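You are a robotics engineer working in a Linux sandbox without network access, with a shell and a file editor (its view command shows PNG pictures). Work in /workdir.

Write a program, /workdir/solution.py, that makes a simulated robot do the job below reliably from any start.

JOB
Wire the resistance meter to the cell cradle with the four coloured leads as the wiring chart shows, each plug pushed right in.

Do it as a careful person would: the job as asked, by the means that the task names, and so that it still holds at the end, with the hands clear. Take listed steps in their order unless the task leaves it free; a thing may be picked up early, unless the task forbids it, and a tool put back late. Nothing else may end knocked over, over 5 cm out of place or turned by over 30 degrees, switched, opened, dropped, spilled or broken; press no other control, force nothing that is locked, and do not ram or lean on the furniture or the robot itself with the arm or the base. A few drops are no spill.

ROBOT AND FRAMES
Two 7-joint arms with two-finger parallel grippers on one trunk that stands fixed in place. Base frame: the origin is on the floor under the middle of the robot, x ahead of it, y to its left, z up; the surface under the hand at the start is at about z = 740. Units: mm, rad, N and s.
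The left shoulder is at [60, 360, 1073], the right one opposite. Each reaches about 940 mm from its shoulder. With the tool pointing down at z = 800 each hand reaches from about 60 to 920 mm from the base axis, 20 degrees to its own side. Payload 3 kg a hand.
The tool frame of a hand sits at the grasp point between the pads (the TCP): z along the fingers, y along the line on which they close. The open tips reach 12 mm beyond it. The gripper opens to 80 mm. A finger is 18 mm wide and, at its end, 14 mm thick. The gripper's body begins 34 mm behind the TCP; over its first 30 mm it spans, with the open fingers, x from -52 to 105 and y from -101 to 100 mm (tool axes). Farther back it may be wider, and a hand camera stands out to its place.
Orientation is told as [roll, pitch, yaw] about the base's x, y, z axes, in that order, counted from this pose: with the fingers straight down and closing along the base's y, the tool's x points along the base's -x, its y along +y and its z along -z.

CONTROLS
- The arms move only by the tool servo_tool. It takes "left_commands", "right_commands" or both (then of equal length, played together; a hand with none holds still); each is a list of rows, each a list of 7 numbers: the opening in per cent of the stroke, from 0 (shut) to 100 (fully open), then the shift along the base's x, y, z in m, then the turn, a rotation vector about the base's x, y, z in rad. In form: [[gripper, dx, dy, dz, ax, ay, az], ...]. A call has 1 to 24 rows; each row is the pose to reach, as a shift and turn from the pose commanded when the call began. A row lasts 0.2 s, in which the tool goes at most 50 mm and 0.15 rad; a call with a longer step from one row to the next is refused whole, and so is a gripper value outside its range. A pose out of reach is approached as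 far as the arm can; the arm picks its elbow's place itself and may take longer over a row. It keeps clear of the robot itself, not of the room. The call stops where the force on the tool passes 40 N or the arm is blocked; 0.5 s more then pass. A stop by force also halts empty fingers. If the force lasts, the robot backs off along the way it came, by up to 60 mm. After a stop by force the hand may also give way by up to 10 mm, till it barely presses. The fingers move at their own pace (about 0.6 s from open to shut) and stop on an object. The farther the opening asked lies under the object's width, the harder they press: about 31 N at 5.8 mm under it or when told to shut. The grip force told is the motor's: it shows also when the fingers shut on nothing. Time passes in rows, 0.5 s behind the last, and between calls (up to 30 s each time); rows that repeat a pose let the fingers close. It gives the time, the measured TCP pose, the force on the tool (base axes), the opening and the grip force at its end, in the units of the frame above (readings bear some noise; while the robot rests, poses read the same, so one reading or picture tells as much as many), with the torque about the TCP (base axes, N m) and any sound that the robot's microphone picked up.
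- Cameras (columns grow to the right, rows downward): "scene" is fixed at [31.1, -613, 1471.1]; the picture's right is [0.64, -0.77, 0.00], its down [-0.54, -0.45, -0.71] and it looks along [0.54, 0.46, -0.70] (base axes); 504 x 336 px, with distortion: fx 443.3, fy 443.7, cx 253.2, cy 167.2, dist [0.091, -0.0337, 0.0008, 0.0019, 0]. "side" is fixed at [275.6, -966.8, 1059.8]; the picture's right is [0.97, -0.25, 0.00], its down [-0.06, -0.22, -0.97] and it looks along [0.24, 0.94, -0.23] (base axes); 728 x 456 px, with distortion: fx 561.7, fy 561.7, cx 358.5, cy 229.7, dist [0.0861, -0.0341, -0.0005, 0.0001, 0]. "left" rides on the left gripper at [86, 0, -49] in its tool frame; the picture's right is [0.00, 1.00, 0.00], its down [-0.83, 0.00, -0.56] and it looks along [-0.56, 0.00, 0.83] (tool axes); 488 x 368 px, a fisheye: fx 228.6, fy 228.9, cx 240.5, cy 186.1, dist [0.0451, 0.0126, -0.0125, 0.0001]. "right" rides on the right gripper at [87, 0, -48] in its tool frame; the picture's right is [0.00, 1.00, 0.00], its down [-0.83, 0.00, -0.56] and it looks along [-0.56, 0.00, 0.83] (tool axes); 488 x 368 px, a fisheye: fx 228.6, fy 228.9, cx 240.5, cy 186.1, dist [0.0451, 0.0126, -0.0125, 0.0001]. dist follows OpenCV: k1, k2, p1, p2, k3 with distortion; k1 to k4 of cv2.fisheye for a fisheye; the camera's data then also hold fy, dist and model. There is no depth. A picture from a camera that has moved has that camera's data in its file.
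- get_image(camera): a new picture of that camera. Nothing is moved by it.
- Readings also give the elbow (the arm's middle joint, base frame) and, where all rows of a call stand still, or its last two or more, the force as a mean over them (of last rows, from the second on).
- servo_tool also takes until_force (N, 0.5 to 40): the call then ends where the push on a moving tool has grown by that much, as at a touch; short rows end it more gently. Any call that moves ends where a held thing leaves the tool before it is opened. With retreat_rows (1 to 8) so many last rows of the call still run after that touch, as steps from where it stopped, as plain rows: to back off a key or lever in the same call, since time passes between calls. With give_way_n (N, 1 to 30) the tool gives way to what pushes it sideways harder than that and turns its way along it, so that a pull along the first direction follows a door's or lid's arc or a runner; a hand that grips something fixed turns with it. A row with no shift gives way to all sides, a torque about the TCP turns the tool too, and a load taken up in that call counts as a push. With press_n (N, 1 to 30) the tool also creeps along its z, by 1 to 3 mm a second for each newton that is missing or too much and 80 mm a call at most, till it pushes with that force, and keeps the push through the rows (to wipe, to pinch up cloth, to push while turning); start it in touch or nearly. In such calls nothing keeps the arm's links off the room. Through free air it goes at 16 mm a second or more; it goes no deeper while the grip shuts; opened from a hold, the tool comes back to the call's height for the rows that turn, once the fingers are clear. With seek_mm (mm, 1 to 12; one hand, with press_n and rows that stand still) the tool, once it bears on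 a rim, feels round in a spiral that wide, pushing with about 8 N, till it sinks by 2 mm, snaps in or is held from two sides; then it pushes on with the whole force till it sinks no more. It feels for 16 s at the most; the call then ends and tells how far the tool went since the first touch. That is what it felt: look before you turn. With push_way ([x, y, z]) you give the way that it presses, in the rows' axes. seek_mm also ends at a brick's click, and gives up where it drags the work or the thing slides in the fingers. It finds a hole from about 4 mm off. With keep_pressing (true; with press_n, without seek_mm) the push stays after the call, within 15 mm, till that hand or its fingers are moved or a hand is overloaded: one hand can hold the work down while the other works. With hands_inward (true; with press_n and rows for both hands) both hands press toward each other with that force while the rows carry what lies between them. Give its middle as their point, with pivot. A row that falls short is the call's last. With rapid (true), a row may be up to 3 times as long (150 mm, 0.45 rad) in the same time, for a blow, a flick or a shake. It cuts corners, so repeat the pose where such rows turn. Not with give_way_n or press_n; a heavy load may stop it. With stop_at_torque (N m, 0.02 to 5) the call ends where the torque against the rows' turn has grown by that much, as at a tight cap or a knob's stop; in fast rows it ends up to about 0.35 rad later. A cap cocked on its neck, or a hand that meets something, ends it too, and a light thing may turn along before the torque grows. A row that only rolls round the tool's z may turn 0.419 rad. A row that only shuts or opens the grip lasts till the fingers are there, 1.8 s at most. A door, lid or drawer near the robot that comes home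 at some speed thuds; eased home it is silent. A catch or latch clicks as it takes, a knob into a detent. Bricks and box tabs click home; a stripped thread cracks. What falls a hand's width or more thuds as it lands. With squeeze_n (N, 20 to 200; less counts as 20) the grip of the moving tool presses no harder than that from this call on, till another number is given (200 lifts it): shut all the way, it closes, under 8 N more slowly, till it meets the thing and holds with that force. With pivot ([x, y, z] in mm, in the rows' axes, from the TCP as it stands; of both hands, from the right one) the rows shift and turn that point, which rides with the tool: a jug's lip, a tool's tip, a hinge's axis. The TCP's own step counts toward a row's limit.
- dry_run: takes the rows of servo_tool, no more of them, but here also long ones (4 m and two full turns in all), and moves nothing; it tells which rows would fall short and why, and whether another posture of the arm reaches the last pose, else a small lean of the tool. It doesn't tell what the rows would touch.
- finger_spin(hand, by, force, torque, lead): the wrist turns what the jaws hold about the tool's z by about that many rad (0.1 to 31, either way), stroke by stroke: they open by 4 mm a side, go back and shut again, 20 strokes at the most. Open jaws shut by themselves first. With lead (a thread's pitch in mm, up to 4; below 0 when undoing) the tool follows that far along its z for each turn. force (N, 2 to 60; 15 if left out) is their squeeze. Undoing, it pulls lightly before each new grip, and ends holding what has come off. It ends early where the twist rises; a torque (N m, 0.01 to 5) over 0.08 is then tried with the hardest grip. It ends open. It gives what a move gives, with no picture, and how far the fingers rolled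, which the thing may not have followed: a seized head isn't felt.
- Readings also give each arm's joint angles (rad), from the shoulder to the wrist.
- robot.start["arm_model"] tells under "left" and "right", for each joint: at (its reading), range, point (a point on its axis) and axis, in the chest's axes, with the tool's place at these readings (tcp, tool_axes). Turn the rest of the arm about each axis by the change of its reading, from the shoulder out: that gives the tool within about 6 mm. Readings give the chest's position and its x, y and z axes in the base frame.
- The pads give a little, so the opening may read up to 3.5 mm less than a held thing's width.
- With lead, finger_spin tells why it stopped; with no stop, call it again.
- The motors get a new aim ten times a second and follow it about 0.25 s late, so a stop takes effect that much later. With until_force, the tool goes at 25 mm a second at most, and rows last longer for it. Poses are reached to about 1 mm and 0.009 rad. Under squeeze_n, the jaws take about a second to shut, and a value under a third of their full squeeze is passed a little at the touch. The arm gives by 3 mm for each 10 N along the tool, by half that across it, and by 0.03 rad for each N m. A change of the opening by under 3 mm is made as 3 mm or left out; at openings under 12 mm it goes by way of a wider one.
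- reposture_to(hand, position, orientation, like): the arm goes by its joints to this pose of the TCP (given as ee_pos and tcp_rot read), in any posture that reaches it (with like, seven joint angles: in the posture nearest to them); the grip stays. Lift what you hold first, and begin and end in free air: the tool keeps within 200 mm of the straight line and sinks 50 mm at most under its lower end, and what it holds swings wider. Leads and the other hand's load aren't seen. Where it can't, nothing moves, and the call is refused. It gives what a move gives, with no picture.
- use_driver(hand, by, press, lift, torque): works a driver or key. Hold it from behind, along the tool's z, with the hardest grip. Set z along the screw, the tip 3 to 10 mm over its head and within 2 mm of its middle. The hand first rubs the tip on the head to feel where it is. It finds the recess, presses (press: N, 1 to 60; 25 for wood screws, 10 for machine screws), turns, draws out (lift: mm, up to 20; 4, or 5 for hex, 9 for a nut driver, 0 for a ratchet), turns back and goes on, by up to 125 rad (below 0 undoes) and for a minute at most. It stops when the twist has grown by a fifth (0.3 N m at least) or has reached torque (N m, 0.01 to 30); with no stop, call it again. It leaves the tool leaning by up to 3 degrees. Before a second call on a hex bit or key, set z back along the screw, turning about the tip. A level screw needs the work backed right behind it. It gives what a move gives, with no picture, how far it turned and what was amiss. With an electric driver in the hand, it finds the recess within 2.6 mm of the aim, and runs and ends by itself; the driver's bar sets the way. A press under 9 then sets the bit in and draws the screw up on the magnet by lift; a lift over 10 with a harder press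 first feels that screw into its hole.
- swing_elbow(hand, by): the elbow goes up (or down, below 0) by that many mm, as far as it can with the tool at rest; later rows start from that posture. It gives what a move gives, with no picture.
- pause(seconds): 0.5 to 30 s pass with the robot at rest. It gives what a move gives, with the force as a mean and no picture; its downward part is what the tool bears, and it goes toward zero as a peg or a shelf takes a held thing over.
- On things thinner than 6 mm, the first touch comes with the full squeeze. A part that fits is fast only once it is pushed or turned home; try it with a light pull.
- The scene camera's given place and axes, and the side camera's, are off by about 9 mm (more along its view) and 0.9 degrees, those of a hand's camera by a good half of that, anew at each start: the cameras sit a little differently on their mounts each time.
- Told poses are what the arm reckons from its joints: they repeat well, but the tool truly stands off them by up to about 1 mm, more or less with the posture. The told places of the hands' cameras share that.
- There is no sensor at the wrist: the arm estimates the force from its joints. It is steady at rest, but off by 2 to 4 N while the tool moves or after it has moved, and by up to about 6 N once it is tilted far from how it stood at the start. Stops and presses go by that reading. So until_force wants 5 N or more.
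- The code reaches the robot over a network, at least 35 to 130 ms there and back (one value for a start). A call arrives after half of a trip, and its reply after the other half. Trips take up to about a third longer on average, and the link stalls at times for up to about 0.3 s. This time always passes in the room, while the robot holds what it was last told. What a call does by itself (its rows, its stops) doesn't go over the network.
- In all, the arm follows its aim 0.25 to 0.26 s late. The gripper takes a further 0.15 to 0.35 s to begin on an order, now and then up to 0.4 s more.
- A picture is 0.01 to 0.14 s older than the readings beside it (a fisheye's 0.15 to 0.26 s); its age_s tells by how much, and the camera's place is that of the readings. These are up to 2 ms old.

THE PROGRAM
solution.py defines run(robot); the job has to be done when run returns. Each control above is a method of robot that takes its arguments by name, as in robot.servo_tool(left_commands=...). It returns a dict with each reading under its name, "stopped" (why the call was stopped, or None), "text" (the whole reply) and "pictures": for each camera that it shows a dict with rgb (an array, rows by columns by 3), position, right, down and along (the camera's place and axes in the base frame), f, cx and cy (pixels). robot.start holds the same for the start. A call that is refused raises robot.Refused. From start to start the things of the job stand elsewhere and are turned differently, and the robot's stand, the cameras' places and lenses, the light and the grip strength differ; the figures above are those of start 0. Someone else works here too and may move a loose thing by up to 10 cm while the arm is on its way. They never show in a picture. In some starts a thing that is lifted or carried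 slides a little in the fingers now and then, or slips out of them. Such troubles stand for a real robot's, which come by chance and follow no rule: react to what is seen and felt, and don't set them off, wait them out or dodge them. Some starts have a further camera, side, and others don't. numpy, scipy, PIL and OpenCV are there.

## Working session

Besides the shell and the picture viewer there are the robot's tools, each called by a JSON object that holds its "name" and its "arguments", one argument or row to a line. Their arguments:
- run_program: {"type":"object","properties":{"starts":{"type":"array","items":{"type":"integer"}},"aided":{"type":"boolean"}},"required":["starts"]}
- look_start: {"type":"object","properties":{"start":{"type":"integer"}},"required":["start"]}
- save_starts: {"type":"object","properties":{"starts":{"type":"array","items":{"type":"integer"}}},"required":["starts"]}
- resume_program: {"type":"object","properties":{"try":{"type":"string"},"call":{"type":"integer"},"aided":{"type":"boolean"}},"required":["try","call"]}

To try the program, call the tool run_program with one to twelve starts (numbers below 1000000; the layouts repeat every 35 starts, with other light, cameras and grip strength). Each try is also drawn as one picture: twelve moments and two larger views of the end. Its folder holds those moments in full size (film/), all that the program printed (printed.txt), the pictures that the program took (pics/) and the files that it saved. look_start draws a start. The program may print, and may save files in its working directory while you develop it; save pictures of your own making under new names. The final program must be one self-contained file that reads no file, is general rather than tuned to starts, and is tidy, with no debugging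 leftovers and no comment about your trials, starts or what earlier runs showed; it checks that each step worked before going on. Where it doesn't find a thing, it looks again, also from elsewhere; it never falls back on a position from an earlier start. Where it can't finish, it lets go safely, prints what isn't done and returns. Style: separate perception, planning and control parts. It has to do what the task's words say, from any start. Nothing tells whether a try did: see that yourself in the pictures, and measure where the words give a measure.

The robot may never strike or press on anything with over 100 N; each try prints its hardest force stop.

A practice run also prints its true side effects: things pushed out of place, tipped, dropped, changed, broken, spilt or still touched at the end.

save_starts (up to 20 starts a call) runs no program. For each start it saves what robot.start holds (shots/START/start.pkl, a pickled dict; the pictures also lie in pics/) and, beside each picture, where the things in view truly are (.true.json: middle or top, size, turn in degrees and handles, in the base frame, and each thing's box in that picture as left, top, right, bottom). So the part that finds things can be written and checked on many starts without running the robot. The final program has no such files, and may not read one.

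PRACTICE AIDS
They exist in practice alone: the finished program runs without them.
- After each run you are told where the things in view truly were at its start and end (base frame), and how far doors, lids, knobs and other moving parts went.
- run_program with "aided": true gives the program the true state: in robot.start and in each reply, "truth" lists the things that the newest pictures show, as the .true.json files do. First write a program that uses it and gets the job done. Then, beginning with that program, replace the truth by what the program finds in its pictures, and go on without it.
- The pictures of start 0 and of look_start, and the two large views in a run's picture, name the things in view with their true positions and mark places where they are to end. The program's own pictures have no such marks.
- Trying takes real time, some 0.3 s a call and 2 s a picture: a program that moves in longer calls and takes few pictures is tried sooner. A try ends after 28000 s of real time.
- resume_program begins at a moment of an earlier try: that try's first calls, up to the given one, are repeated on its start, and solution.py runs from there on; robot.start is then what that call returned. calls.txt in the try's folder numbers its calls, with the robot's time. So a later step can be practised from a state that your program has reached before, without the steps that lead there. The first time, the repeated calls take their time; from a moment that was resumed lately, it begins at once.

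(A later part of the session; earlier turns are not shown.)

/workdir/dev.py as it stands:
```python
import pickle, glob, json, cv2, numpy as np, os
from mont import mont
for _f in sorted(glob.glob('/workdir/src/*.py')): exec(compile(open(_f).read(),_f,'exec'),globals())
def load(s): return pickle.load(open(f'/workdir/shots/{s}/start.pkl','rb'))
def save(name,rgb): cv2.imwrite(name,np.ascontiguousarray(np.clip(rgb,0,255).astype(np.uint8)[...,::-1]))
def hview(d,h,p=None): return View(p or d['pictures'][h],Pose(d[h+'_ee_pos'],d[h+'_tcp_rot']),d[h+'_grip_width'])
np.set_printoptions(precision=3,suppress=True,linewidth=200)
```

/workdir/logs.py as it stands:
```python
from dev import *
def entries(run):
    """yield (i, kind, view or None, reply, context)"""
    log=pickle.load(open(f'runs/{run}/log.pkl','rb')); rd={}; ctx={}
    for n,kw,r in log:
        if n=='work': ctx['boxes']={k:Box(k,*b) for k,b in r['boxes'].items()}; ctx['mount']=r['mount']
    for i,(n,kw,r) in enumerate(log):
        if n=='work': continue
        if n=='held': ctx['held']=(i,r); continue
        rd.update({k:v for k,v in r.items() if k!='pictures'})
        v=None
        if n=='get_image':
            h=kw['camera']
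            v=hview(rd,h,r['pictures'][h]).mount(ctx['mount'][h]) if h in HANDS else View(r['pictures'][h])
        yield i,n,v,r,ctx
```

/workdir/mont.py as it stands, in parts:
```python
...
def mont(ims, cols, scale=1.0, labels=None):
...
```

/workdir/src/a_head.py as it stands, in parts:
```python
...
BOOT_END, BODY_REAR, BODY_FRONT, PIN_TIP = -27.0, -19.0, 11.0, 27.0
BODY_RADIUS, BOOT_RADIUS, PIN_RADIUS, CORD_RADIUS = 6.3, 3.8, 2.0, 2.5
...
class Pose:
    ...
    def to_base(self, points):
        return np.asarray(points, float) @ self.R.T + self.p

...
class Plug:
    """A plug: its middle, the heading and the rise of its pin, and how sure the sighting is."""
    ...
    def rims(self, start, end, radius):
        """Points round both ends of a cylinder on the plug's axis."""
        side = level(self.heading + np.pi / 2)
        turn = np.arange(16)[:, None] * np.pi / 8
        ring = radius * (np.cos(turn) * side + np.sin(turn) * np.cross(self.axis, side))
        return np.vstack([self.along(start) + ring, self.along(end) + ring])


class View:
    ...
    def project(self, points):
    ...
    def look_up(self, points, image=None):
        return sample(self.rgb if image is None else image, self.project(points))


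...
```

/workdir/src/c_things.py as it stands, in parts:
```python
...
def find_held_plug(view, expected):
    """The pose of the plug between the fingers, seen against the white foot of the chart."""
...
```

```bash
cd /workdir && cat > t17.py <<'E'
from logs import *
import sys
def held_samples(runs):
    for run in runs:
        for i,n,v,r,ctx in entries(run):
            if v is not None and v.tool is not None and 'held' in ctx and i-ctx['held'][0]==1:
                h=ctx['held'][1]; exp=Plug(h['colour'],v.tool.to_base(h['middle']),v.tool.rpy[2],-h['lean']-v.tool.rpy[1])
                T=[t for t in r.get('truth',[]) if t['name']==h['colour']+' plug']
                T=min(T,key=lambda t:np.linalg.norm(t['centre']-exp.middle)) if T else None
                yield run,i,v,exp,T
if __name__=='__main__':
    ims=[]
    for run,i,v,exp,T in held_samples(sys.argv[1:]):
        f=find_held_plug(v,exp)
        print(run,i,exp.colour,T and ((T['centre']-exp.middle).round(1),T['tilt'],T['foot_top_z']),'fit',(f.middle-exp.middle).round(1),round(np.degrees(f.rise),1),round(f.score,2))
        u=v.project(exp.middle).astype(int); k=3.2; o=u-[36,50]
        im=cv2.resize(v.rgb[o[1]:o[1]+100,o[0]:o[0]+72].astype(np.uint8),None,fx=k,fy=k,interpolation=cv2.INTER_CUBIC)
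        for part in ((BOOT_END,BODY_REAR,BOOT_RADIUS),(BODY_REAR,BODY_FRONT,BODY_RADIUS)):
            c=np.round(((v.project(f.rims(*part))-o+0.5)*k-0.5)*16).astype(np.int32)
            cv2.polylines(im,[cv2.convexHull(c)],True,(0,255,0),1,cv2.LINE_AA,4)
        ims.append(im)
    save('v/a.png',mont(ims,9))
E
python t17.py 011_start10 011_start0
```

```text
011_start10 36 blue (array([ 1.4, -0.6,  0.4]), 90, [838.0, 852.0]) fit [ 0.2  0.2 -0.4] -4.4 0.73
011_start10 62 blue (array([ 1. , -0.1,  2.1]), 81, [833.0, 859.0]) fit [-0.6 -0.2 -0.9] -18.0 0.79
011_start10 89 black (array([ 2.4, -0. , -0. ]), 93, [836.0, 853.0]) fit [ 0.6  0.1 -0. ] -1.5 0.77
011_start10 113 black (array([ 1.7, -0.6,  0.1]), 90, [838.0, 852.0]) fit [ 0.5 -0.  -0.3] -4.7 0.7
011_start10 139 yellow (array([ 1.6, -0.6,  0.1]), 90, [837.0, 851.0]) fit [ 0.2  0.2 -0.3] -5.5 0.61
011_start10 169 yellow (array([ 2.5, -0.4, -0. ]), 98, [832.0, 855.0]) fit [0.8 0.1 0. ] 3.6 0.86
011_start10 195 yellow (array([ 2.9, -0.4, -0.2]), 90, [836.0, 852.0]) fit [ 0.3  0.1 -0.3] -6.1 0.62
011_start10 225 red (array([ 1.6, -0. , -0.2]), 90, [838.0, 851.0]) fit [ 0.5  0.1 -0. ] -4.3 0.72
011_start10 247 red (array([ 1.9, -0.5,  0.4]), 90, [839.0, 853.0]) fit [ 0.3  0.1 -0. ] -4.2 0.72
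011_start0 50 red (array([-0.4,  0.5, -0.2]), 90, [837.0, 851.0]) fit [ 0.   0.1 -0.2] -2.7 0.76
011_start0 80 red (array([-0.3, -0.4,  0.3]), 90, [833.0, 848.0]) fit [-0.4  0.3 -0.6] -0.5 0.83
011_start0 109 blue (array([ 0.1, -0.8, -0.1]), 90, [837.0, 853.0]) fit [ 0.   0.1 -0.3] -2.9 0.78
011_start0 137 blue (array([-0.2,  0.1, -0.2]), 90, [835.0, 850.0]) fit [-3.2  0.  -1.9] 16.9 0.6
011_start0 161 black (array([ 0.6, -0.3, -0.1]), 90, [837.0, 851.0]) fit [ 0.5  0.1 -0.1] -2.5 0.75
011_start0 186 black (array([ 0.8, -0.4, -0.6]), 90, [837.0, 852.0]) fit [ 0.3 -0.1 -0.3] -2.7 0.74
011_start0 207 yellow (array([ 0.2, -0.2, -0.4]), 90, [837.0, 850.0]) fit [ 0.6  0.1 -0.3] -3.0 0.67
011_start0 237 yellow (array([ 0.9, -0.1,  0.2]), 90, [838.0, 852.0]) fit [0.5 0.1 0. ] -4.8 0.64
```

View /workdir/v/a.png

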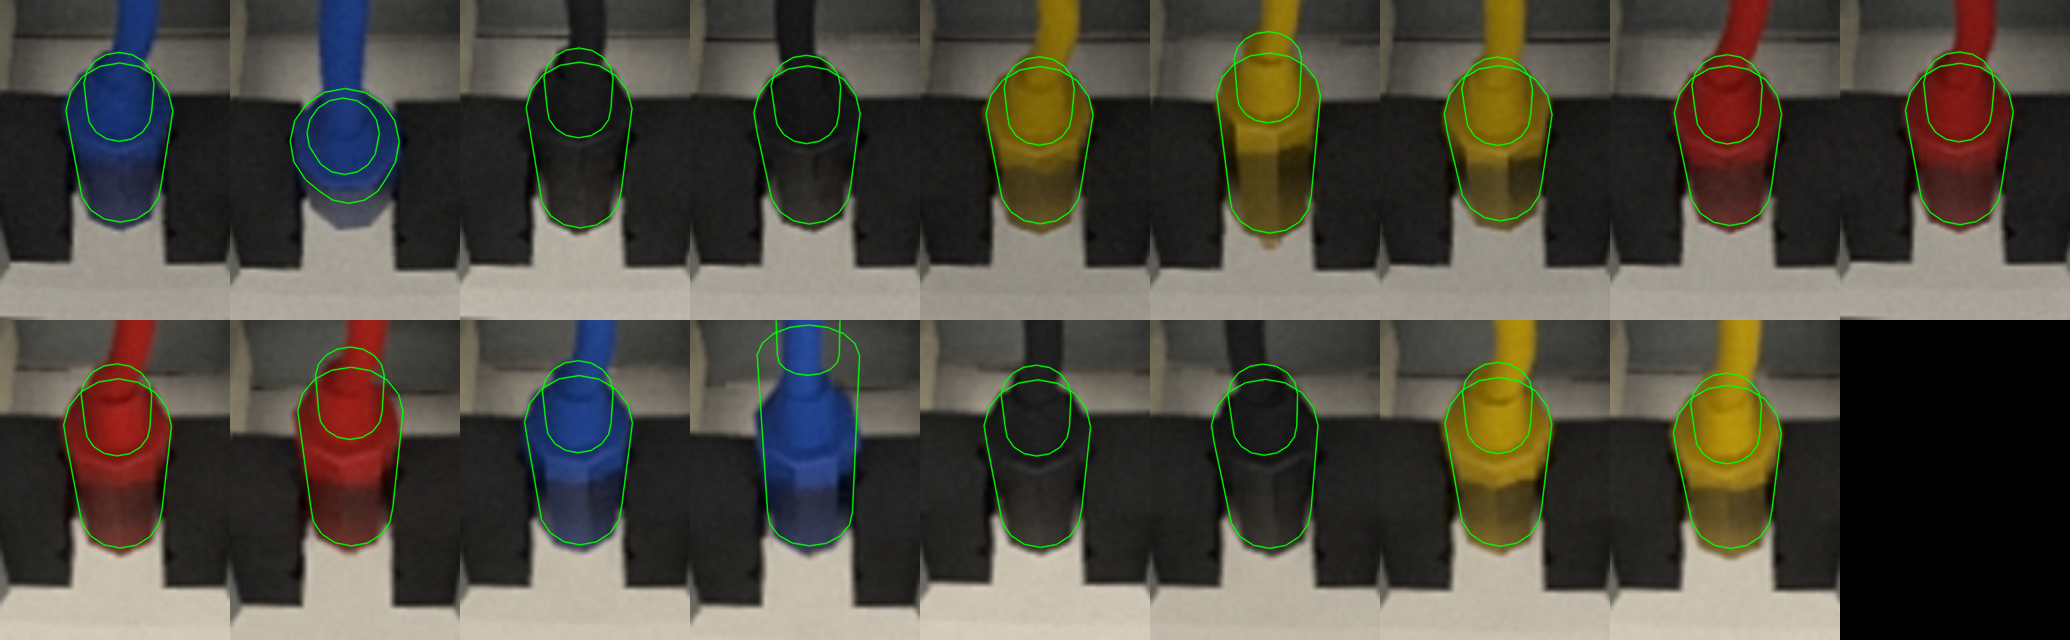

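```bash
cd /workdir && cat > t18.py <<'E'
from logs import *
import sys
ims=[]
for run in sys.argv[1:]:
    V=[(v,ctx) for i,n,v,r,ctx in entries(run) if v is not None and v.tool is not None][-5:-3]
    for (v,ctx),n in zip(V,('cradle','meter')):
        b=ctx['boxes'][n]
        P=b.middle+np.arange(20,-60,-0.2)[:,None,None]*b.inward+np.arange(85,-85,-0.2)[None,:,None]*b.left
        ims.append(v.look_up(P).astype(np.uint8))
save('v/a.png',mont(ims,2))
E
python t18.py 011_start10 011_start0; python t18.py 010_start10 011_start10 011_start0
```

```text
(no output)
```

View /workdir/v/a.png

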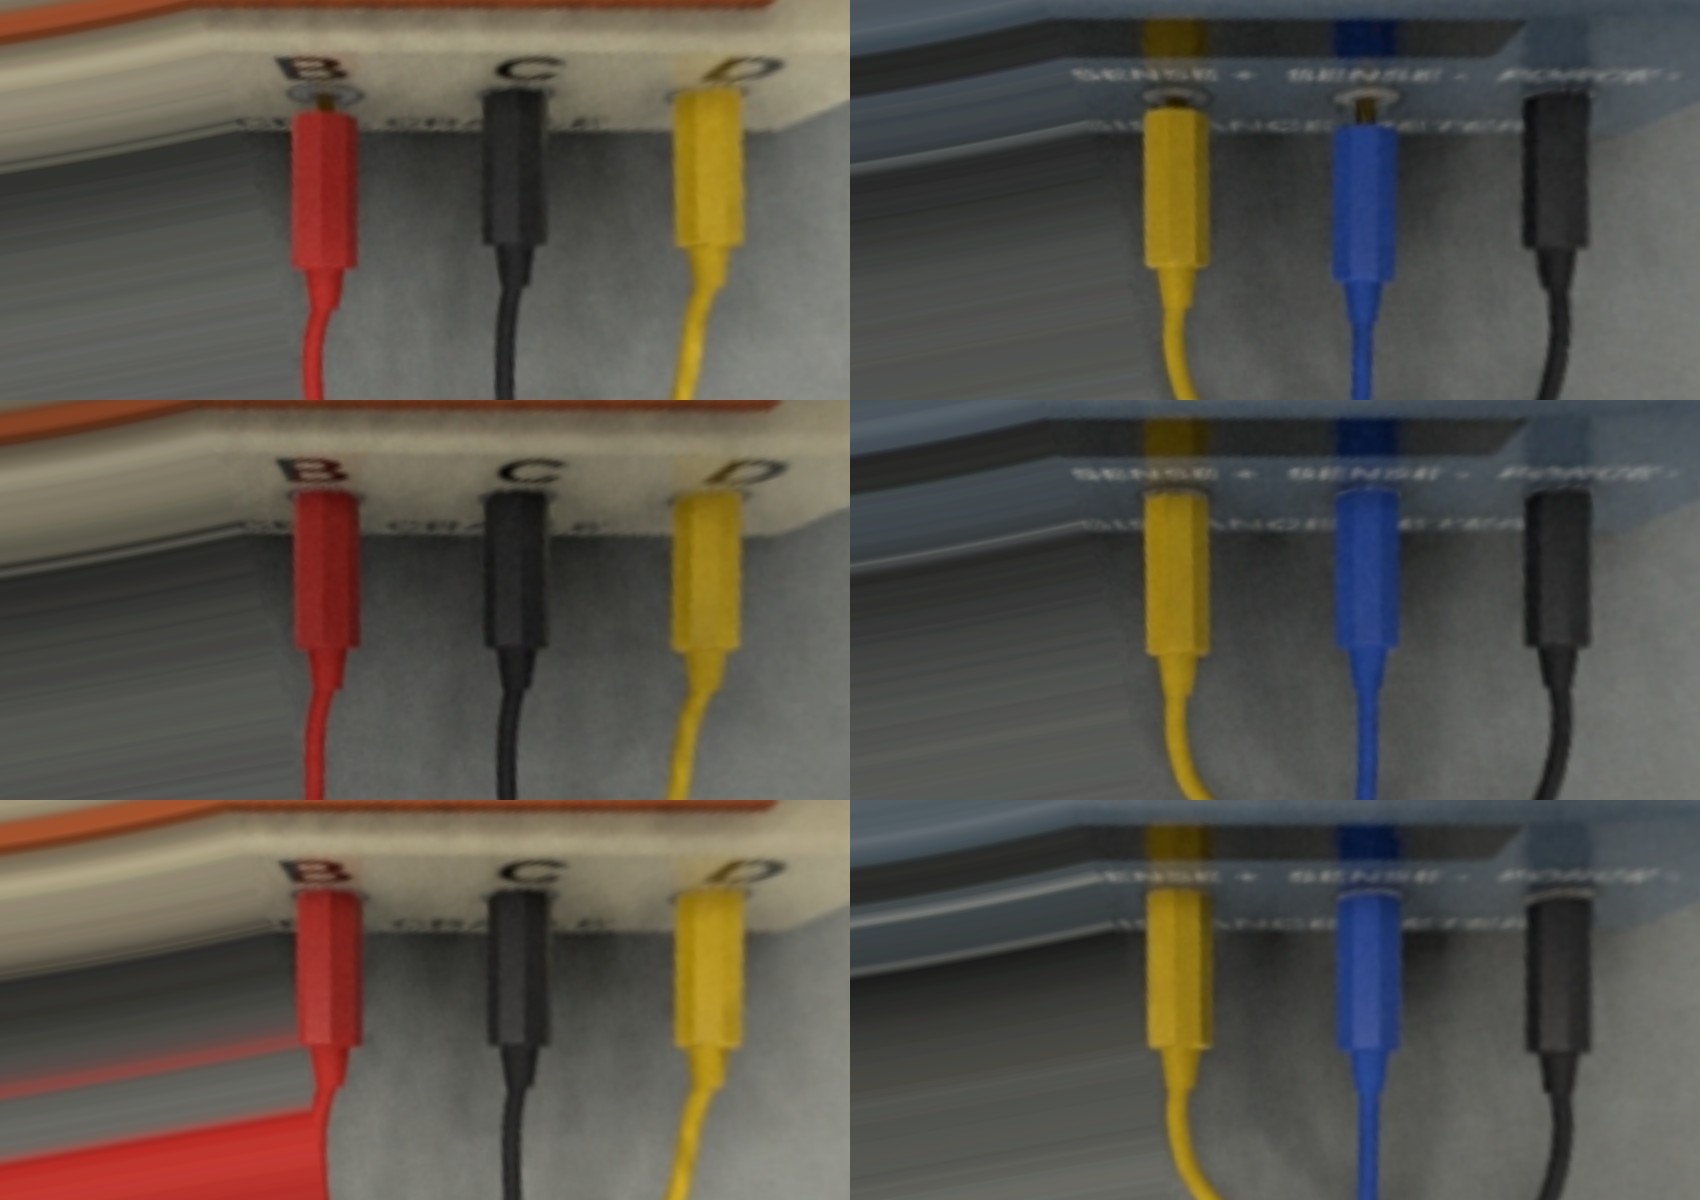

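```bash
cd /workdir && ls && wc -l src/*.py devtail.py && cat build.sh devtail.py dev.py && cat src/a_head.py src/b_calib.py
```

```text
__pycache__
build.sh
dev.py
devtail.py
exp_head.py
exp_survey.py
lib.py
logs.py
mont.py
pics
runs
shots
showlog.py
solution.py
src
start0
surv.py
t1.py
t10.py
t11.py
t12.py
t13.py
t14.py
t15.py
t16.py
t17.py
t18.py
t2.py
t3.py
t4.py
t5.py
t6.py
t7.py
t8.py
t9.py
truth.py
v
x0.pkl
  242 src/a_head.py
  157 src/b_calib.py
  272 src/c_things.py
  210 src/d_plan.py
  125 src/f_arm.py
  245 src/g_job.py
   22 devtail.py
 1273 total
#!/bin/bash
cd /workdir; cat src/*.py devtail.py > solution.py; python -m py_compile solution.py


# ---- dev logging
import pickle as _pk
class _Spy:
    def __init__(s, robot):
        s._r = robot; s.start = robot.start; s.Refused = robot.Refused; s.log = [('start', {}, robot.start)]
    def __getattr__(s, name):
        f = getattr(s._r, name)
        def g(**kw):
            r = f(**kw); s.log.append((name, kw, r)); return r
        return g
_run = run
def run(robot):
    global SPY
    SPY = _Spy(robot)
    import contextlib, io
    buf = io.StringIO()
    try:
        with contextlib.redirect_stdout(buf): _run(SPY)
    finally:
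        _pk.dump(SPY.log, open('log.pkl', 'wb')); open('notes.txt', 'w').write(buf.getvalue())
import pickle, glob, json, cv2, numpy as np, os
from mont import mont
for _f in sorted(glob.glob('/workdir/src/*.py')): exec(compile(open(_f).read(),_f,'exec'),globals())
def load(s): return pickle.load(open(f'/workdir/shots/{s}/start.pkl','rb'))
def save(name,rgb): cv2.imwrite(name,np.ascontiguousarray(np.clip(rgb,0,255).astype(np.uint8)[...,::-1]))
def hview(d,h,p=None): return View(p or d['pictures'][h],Pose(d[h+'_ee_pos'],d[h+'_tcp_rot']),d[h+'_grip_width'])
np.set_printoptions(precision=3,suppress=True,linewidth=200)
"""Wire the resistance meter to the cell cradle with four leads, as the wiring chart shows.

Parts: geometry, perception, planning, control, and the job that ties them together.
Units are mm, rad and N in the base frame unless a name or a comment says otherwise.
"""
import itertools
from dataclasses import dataclass, field

import cv2
import numpy as np
from scipy import ndimage
from scipy.optimize import least_squares, minimize
from scipy.spatial.transform import Rotation

COLOURS = ("red", "yellow", "blue", "black")
HANDS = ("right", "left")
UP = np.array([0.0, 0.0, 1.0])

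# The bench and the equipment.
BENCH_Z = 740.0
SOCKET_Z = BENCH_Z + 34.0
SOCKET_PITCH = 38.0
BOX_HALF_WIDTH, BOX_DEPTH = 89.0, 100.0
BOX_HEIGHT = {"meter": 76.0, "cradle": 64.0}
FRAME_Z, FRAME_HALF, FRAME_BEHIND_FACE = BENCH_Z + 63.0, (35.0, 53.0), 47.0
BENCH_SPAN_X, BENCH_SPAN_Y = (-292.0, 60.0), (-218.0, 540.0)  # from the cradle's sockets
CHART_BEHIND_FACE, CHART_TILT = 117.0, 0.466

# A plug, along its axis from its middle toward the pin.
BOOT_END, BODY_REAR, BODY_FRONT, PIN_TIP = -27.0, -19.0, 11.0, 27.0
BODY_RADIUS, BOOT_RADIUS, PIN_RADIUS, CORD_RADIUS = 6.3, 3.8, 2.0, 2.5
PLUG_Z = BENCH_Z + 6.5
LEAD_LENGTH = 480.0

# The gripper, in its tool frame.
TOOL_DOWN = np.diag([-1.0, 1.0, -1.0])
STROKE = 80.0
FINGER_TIP, FINGER_HALF_WIDTH, FINGER_THICK = 12.0, 9.0, 14.0
PAD_NEAR, PAD_FAR, PAD_THICK, PAD_TIP, PAD_ROOT = 9.5, -9.5, 9.3, 9.0, -5.4
HAND_BLOCKS = (((-22.0, 22.0), (-101.0, 101.0), (-50.0, -34.0)),
               ((-30.0, 30.0), (-101.0, 101.0), (-95.0, -52.0)),
               ((-53.0, -25.0), (-21.0, 21.0), (-85.0, -41.0)),
               ((74.0, 114.0), (-16.0, 16.0), (-85.0, -40.0)))

# The arms.
SHOULDERS = {"right": np.array([60.0, -360.0, 1073.0]), "left": np.array([60.0, 360.0, 1073.0])}
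WRIST_BEHIND_TCP, WRIST_OFFSET, ARM_SPAN = 207.0, 88.0, 702.0


# ======================================================================= geometry

def unit(v):
    v = np.asarray(v, float)
    return v / np.linalg.norm(v, axis=-1, keepdims=True)


def wrap(angle):
    return (angle + np.pi) % (2 * np.pi) - np.pi


def level(heading):
    """The horizontal unit vector of a heading."""
    return np.array([np.cos(heading), np.sin(heading), 0.0])


def heading_of(v):
    return float(np.arctan2(v[1], v[0]))


@dataclass
class Pose:
    """A tool pose: the TCP and [roll, pitch, yaw], with the yaw not wrapped."""
    p: np.ndarray
    rpy: np.ndarray

    def __post_init__(self):
        self.p, self.rpy = np.array(self.p, float), np.array(self.rpy, float)

    @property
    def R(self):
        return Rotation.from_euler("xyz", self.rpy).as_matrix() @ TOOL_DOWN

    def to_base(self, points):
        return np.asarray(points, float) @ self.R.T + self.p

    def to_tool(self, points):
        return (np.asarray(points, float) - self.p) @ self.R

    def shifted(self, by):
        return Pose(self.p + by, self.rpy)

    def at_height(self, z):
        return Pose([self.p[0], self.p[1], z], self.rpy)

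    def toward(self, other, share):
        return Pose(self.p + (other.p - self.p) * share, self.rpy + (other.rpy - self.rpy) * share)


def leaning(p, yaw, lean):
    """The pose at p whose fingers lean toward the heading `yaw`, the camera being behind them."""
    return Pose(p, [0.0, -lean, yaw])


@dataclass
class Box:
    """The meter or the cradle: the middle of its row of sockets and the heading into them."""
    name: str
    middle: np.ndarray
    yaw: float

    @property
    def inward(self):
        return level(self.yaw)

    @property
    def left(self):
        return level(self.yaw + np.pi / 2)

    def socket(self, index):
        """Sockets are counted from the left, as on the chart."""
        return self.middle + self.left * SOCKET_PITCH * (1.5 - index)

    def distance(self, points):
        """From points to the housing; below zero inside it."""
        d = np.asarray(points, float) - self.middle
        out = np.stack([np.abs(d @ self.inward - BOX_DEPTH / 2) - BOX_DEPTH / 2,
                        np.abs(d @ self.left) - BOX_HALF_WIDTH,
                        np.asarray(points)[..., 2] - BENCH_Z - BOX_HEIGHT[self.name]], -1)
        return np.linalg.norm(np.maximum(out, 0), axis=-1) + np.minimum(out.max(-1), 0)


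@dataclass
class Plug:
    """A plug: its middle, the heading and the rise of its pin, and how sure the sighting is."""
    colour: str
    middle: np.ndarray
    heading: float
    rise: float = 0.0
    score: float = 0.0

    @property
    def axis(self):
        return level(self.heading) * np.cos(self.rise) + UP * np.sin(self.rise)

    def along(self, distance):
        return self.middle + np.multiply.outer(distance, self.axis)

    def rims(self, start, end, radius):
        """Points round both ends of a cylinder on the plug's axis."""
        side = level(self.heading + np.pi / 2)
        turn = np.arange(16)[:, None] * np.pi / 8
        ring = radius * (np.cos(turn) * side + np.sin(turn) * np.cross(self.axis, side))
        return np.vstack([self.along(start) + ring, self.along(end) + ring])


class View:
    """A picture with its lens and its place; a hand camera's also knows the tool's pose."""

    def __init__(self, picture, tool=None, opening=None):
        self.rgb = np.asarray(picture["rgb"], np.float32)
        self.focal = np.array([picture["f"], picture.get("fy", picture["f"])], float)
        self.centre = np.array([picture["cx"], picture["cy"]], float)
        self.dist = np.array(picture.get("dist", np.zeros(5)), float)
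        self.fisheye = picture.get("model") == "fisheye"
        self.p = np.array(picture["position"], float)
        axes = np.array([picture["right"], picture["down"], picture["along"]], float).T
        self.R = Rotation.from_matrix(axes).as_matrix()
        self.tool, self.opening = tool, opening

    def mount(self, mount):
        """Place the camera by its mount: position and rotation vector in the tool frame."""
        self.p = self.tool.to_base(mount[:3])
        self.R = self.tool.R @ Rotation.from_rotvec(mount[3:]).as_matrix()
        return self

    def told_mount(self):
        return np.r_[self.tool.to_tool(self.p), Rotation.from_matrix(self.tool.R.T @ self.R).as_rotvec()]

    def project(self, points):
        q = (np.asarray(points, float) - self.p) @ self.R
        k = self.dist
        if self.fisheye:
            r = np.hypot(q[..., 0], q[..., 1]) + 1e-9
            angle = np.minimum(np.arctan2(r, q[..., 2]), 1.45)
            a2 = angle * angle
            bent = angle * (1 + a2 * (k[0] + a2 * (k[1] + a2 * (k[2] + a2 * k[3]))))
            xy = q[..., :2] * (bent / r)[..., None]
        else:
            a, b = (np.clip(q[..., i] / np.maximum(q[..., 2], 1.0), -1.2, 1.2) for i in (0, 1))
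            r2 = a * a + b * b
            gain = 1 + r2 * (k[0] + r2 * (k[1] + r2 * k[4]))
            xy = np.stack([a * gain + 2 * k[2] * a * b + k[3] * (r2 + 2 * a * a),
                           b * gain + k[2] * (r2 + 2 * b * b) + 2 * k[3] * a * b], -1)
        return xy * self.focal + self.centre

    def shows(self, points):
        """Which points lie in the picture and aren't hidden by the camera's own gripper."""
        points = np.asarray(points, float)
        uv = self.project(points)
        height, width = self.rgb.shape[:2]
        seen = (uv > 2).all(-1) & (uv[..., 0] < width - 3) & (uv[..., 1] < height - 3)
        if self.fisheye:
            seen &= np.linalg.norm((uv - self.centre) / self.focal, axis=-1) < 1.12
        if self.tool is not None:
            eye = self.tool.to_tool(self.p)
            ray = self.tool.to_tool(points) - eye
            for x in (11.0, 0.0, -11.0):
                share = (x - eye[0]) / np.minimum(ray[..., 0], -1e-6)
                side = np.abs(eye[1] + share * ray[..., 1]) - self.opening / 2
                z = eye[2] + share * ray[..., 2]
                finger = (z < PAD_TIP + 2) & (side > -2) & (side < 17 + np.clip(PAD_ROOT + 2 - z, 0, 14))
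                seen &= ~((share < 1) & (finger | (z < -27)))
        return seen

    def rays(self, uv):
        """The directions, in the base frame, in which pixels of a fisheye look."""
        xy = (np.asarray(uv, float) - self.centre) / self.focal
        bent = np.linalg.norm(xy, axis=-1, keepdims=True) + 1e-9
        angle, k = bent, self.dist
        for _ in range(6):
            a2 = np.minimum(angle * angle, 2.0)
            angle = bent / (1 + a2 * (k[0] + a2 * (k[1] + a2 * (k[2] + a2 * k[3]))))
        return np.concatenate([xy / bent * np.sin(angle), np.cos(angle)], -1) @ self.R.T

    def look_up(self, points, image=None):
        return sample(self.rgb if image is None else image, self.project(points))


def sample(image, uv):
    """Bilinear samples of an image at pixel places of any shape."""
    flat = np.asarray(uv, np.float32).reshape(-1, 2)
    padded = np.zeros((-(-len(flat) // 1024) * 1024, 2), np.float32)
    padded[:len(flat)] = flat
    out = cv2.remap(image, padded.reshape(-1, 1024, 2), None, cv2.INTER_LINEAR, borderMode=cv2.BORDER_REPLICATE)
    return out.reshape((-1,) + image.shape[2:])[:len(flat)].reshape(np.shape(uv)[:-1] + image.shape[2:])


def grid(x_range, y_range, z, step):
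    """Points of a level plane; rows run along x and columns along y."""
    x, y = np.meshgrid(np.arange(*x_range, step), np.arange(*y_range, step), indexing="ij")
    return np.stack([x, y, np.full_like(x, z)], -1).astype(float)


# ======================================================================= perception

def log_grey(view):
    return np.log(view.rgb.mean(-1) + 12.0)


def edge_offsets(image, uv, normals, reach):
    """Along each normal, where the image rises most steeply, and by how much per pixel."""
    steps = np.arange(-reach, reach + 0.01, 0.25)
    line = uv[:, None] + steps[:, None] * normals[:, None]
    slope = sample(image, line + 0.8 * normals[:, None]) - sample(image, line - 0.8 * normals[:, None])
    top = slope.max(1)
    near_top = np.abs(steps - steps[slope.argmax(1)][:, None]) < 1.6
    weight = np.clip(slope - 0.6 * top[:, None], 0, None) * near_top + 1e-9
    return (weight * steps).sum(1) / weight.sum(1), top / 1.6


# ----------------------------------------------------------------------- the camera's mount

def pad_outline(opening, side):
    """Points on four edges of a finger's black pad, the edges' directions and the pad's middle."""
    outer, inner = side * (opening / 2 + PAD_THICK), side * (opening / 2 + 2.0)
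    corners = np.array([[PAD_NEAR, inner, PAD_TIP], [PAD_NEAR, outer, PAD_TIP], [PAD_NEAR, outer, PAD_ROOT],
                        [PAD_FAR, outer, PAD_ROOT], [PAD_FAR, inner, PAD_ROOT]])
    shares = np.linspace(0.2, 0.8, 7)[:, None]
    points = np.vstack([a + shares * (b - a) for a, b in zip(corners, corners[1:])])
    return points, np.repeat(unit(np.diff(corners, axis=0)), len(shares), 0), corners.mean(0)


def find_pad_edges(view):
    """The pads' edges in a picture of the empty hand: tool points, their pixels, the edges' normals."""
    grey = cv2.GaussianBlur(view.rgb.mean(-1), (0, 0), 0.7)
    dark = np.log(grey + 12.0)
    shifts = np.stack(np.meshgrid(np.arange(-24.0, 25), np.arange(-24.0, 25)), -1).reshape(-1, 1, 2)
    found = []
    for side in (-1, 1):
        points, along, middle = pad_outline(view.opening, side)
        uv = view.project(view.tool.to_base(points))
        normals = unit(view.project(view.tool.to_base(points + along)) - uv)[:, ::-1] * [1, -1]
        normals *= np.sign(((uv - view.project(view.tool.to_base(middle))) * normals).sum(1))[:, None]
        inside, outside = sample(dark, uv + shifts - 2 * normals), sample(dark, uv + shifts + 2 * normals)
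        score = np.clip(outside - inside, -0.3, 0.6).mean(1) - 0.3 * inside.std(1)
        uv = uv + shifts[score.argmax()]
        offsets, slope = edge_offsets(grey, uv, normals, 3.0)
        good = (slope > 5.0) & (score.max() > 0.15)
        found.append((points[good], (uv + offsets[:, None] * normals)[good], normals[good]))
    return tuple(np.vstack(part) for part in zip(*found))


def fit_mount(told, pad_views, socket_views, boxes):
    """Fit a hand camera's mount, and with it the boxes, to the pads and sockets that it saw.

    pad_views holds (view, pad edges); socket_views holds (view, box name, socket index, pixel).
    """
    names = sorted({name for _, name, _, _ in socket_views})

    def unpack(x):
        return {name: Box(name, x[6 + 4 * i:9 + 4 * i], x[9 + 4 * i]) for i, name in enumerate(names)}

    def misses(x):
        fitted = unpack(x)
        out = [(x[:3] - told[:3]) / 6.0, (x[3:6] - told[3:]) / 0.012]
        for view, (points, uv, normals) in pad_views:
            miss = view.mount(x[:6]).project(view.tool.to_base(points)) - uv
            out.append((miss * normals).sum(1) / 0.8)
        for view, name, index, uv in socket_views:
            out.append((view.mount(x[:6]).project(fitted[name].socket(index)) - uv) / 0.5)
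        out.append([(box.middle[2] - SOCKET_Z) / 1.5 for box in fitted.values()])
        return np.concatenate(out)

    start = np.concatenate([told] + [np.r_[boxes[name].middle, boxes[name].yaw] for name in names])
    scale = np.r_[[1, 1, 1, 0.01, 0.01, 0.01], [1, 1, 1, 0.01] * len(names)]
    x = least_squares(misses, start, loss="soft_l1", x_scale=scale).x
    misses(x)
    return x[:6], {**boxes, **unpack(x)}


# ----------------------------------------------------------------------- the boxes

def frame_scores(view, plane, step):
    """How much each place of a level plane looks like the middle of the orange frame on the cradle."""
    rgb = np.log(view.look_up(plane) + 12.0)
    orange = ((rgb[..., 0] - 0.5 * (rgb[..., 1] + rgb[..., 2])) * view.shows(plane)).astype(np.float32)
    x, y = np.meshgrid(*(np.arange(-h - 13, h + 13.1, step) for h in FRAME_HALF), indexing="ij")
    sides = []
    for across, along, half, length in ((x, y, *FRAME_HALF), (y, x, *FRAME_HALF[::-1])):
        for sign in (-1, 1):
            bands = [((np.abs(sign * across - half - d) <= 3) & (np.abs(along) < length - 8)).astype(np.float32)
                     for d in (0, -10, 10)]
            on, within, beyond = (cv2.filter2D(orange, -1, b / b.sum(), borderType=cv2.BORDER_CONSTANT)
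                                  for b in bands)
            sides.append(np.where(within < 0.4, on - np.maximum(within, beyond), 0.0))
    return np.clip(np.sort(sides, 0)[:3].mean(0), 0.0, 0.25)


def find_cradle_roughly(views):
    """The cradle where the views agree on its frame, or None."""
    step = 2.0
    plane = grid((450.0, 1050.0), (-700.0, 300.0), FRAME_Z, step)
    scores = [frame_scores(view, plane, step) for view in views]
    agreed = sum(ndimage.maximum_filter(score, 31) for score in scores)
    total = np.where(agreed > 0.8 * agreed.max(),
                     sum(score * (0.2 if view.tool is None else 1.0) for view, score in zip(views, scores)), 0.0)
    if agreed.max() < 0.1:
        return None
    x, y, _ = plane[np.unravel_index(total.argmax(), total.shape)]
    return Box("cradle", np.array([x - FRAME_BEHIND_FACE, y, SOCKET_Z]), 0.0)


def socket_scores(view, centres, left):
    """How much each place on an upright face looks like a socket: a dark hole in a light ring."""
    turn = np.arange(8) * np.pi / 4
    circle = np.cos(turn)[:, None] * left + np.sin(turn)[:, None] * UP
    grey = log_grey(view)
    hole = view.look_up(centres[..., None, :] + 0.9 * circle[::2], grey).mean(-1)
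    ring = view.look_up(centres[..., None, :] + 4.8 * circle, grey)
    return np.where(view.shows(centres), ring.mean(-1) - hole - 1.2 * ring.std(-1), 0.0)


def find_socket_row(view, guess, reach):
    """The box whose four sockets lie within reach (x, y) of the guess, or None."""
    margin = 2 * SOCKET_PITCH
    x, y = guess.middle[:2]
    plane = grid((x - reach[0], x + reach[0]), (y - reach[1] - margin, y + reach[1] + margin), SOCKET_Z, 1.0)
    score = ndimage.maximum_filter(np.clip(socket_scores(view, plane, guess.left), -0.1, 0.6), 3)
    best = (0.0, None)
    for yaw in guess.yaw + np.arange(-0.24, 0.25, 0.02):
        row = np.sort([ndimage.shift(score, -np.round(level(yaw + np.pi / 2)[:2] * SOCKET_PITCH * k), order=0)
                       for k in (-1.5, -0.5, 0.5, 1.5)], 0)
        total = row.mean(0) + row[0]
        at = np.unravel_index(total.argmax(), total.shape)
        if total[at] > best[0]:
            best = (total[at], Box(guess.name, plane[at], yaw))
    return best[1] if best[0] > 0.2 else None


def find_socket_pixels(view, box):
    """(index, pixel) of each empty socket of the box that the picture shows clearly."""
    out = []
    steps = np.arange(-6.0, 6.1, 0.5)
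    offsets = steps[:, None, None] * box.left + steps[None, :, None] * UP
    grey = view.rgb.mean(-1)
    for index in range(4):
        places = box.socket(index) + offsets
        score = socket_scores(view, places, box.left)
        centre = places[np.unravel_index(score.argmax(), score.shape)]
        if score.max() < 0.12 or not view.shows(centre + offsets).all():
            continue
        disc = offsets[np.linalg.norm(offsets, axis=-1) < 4.2]
        for _ in range(4):
            values = view.look_up(centre + disc, grey)
            weight = np.clip(np.percentile(values, 55) - values, 0, None) + 1e-9
            centre = centre + weight @ disc / weight.sum()
        out.append((index, view.project(centre)))
    return out
```

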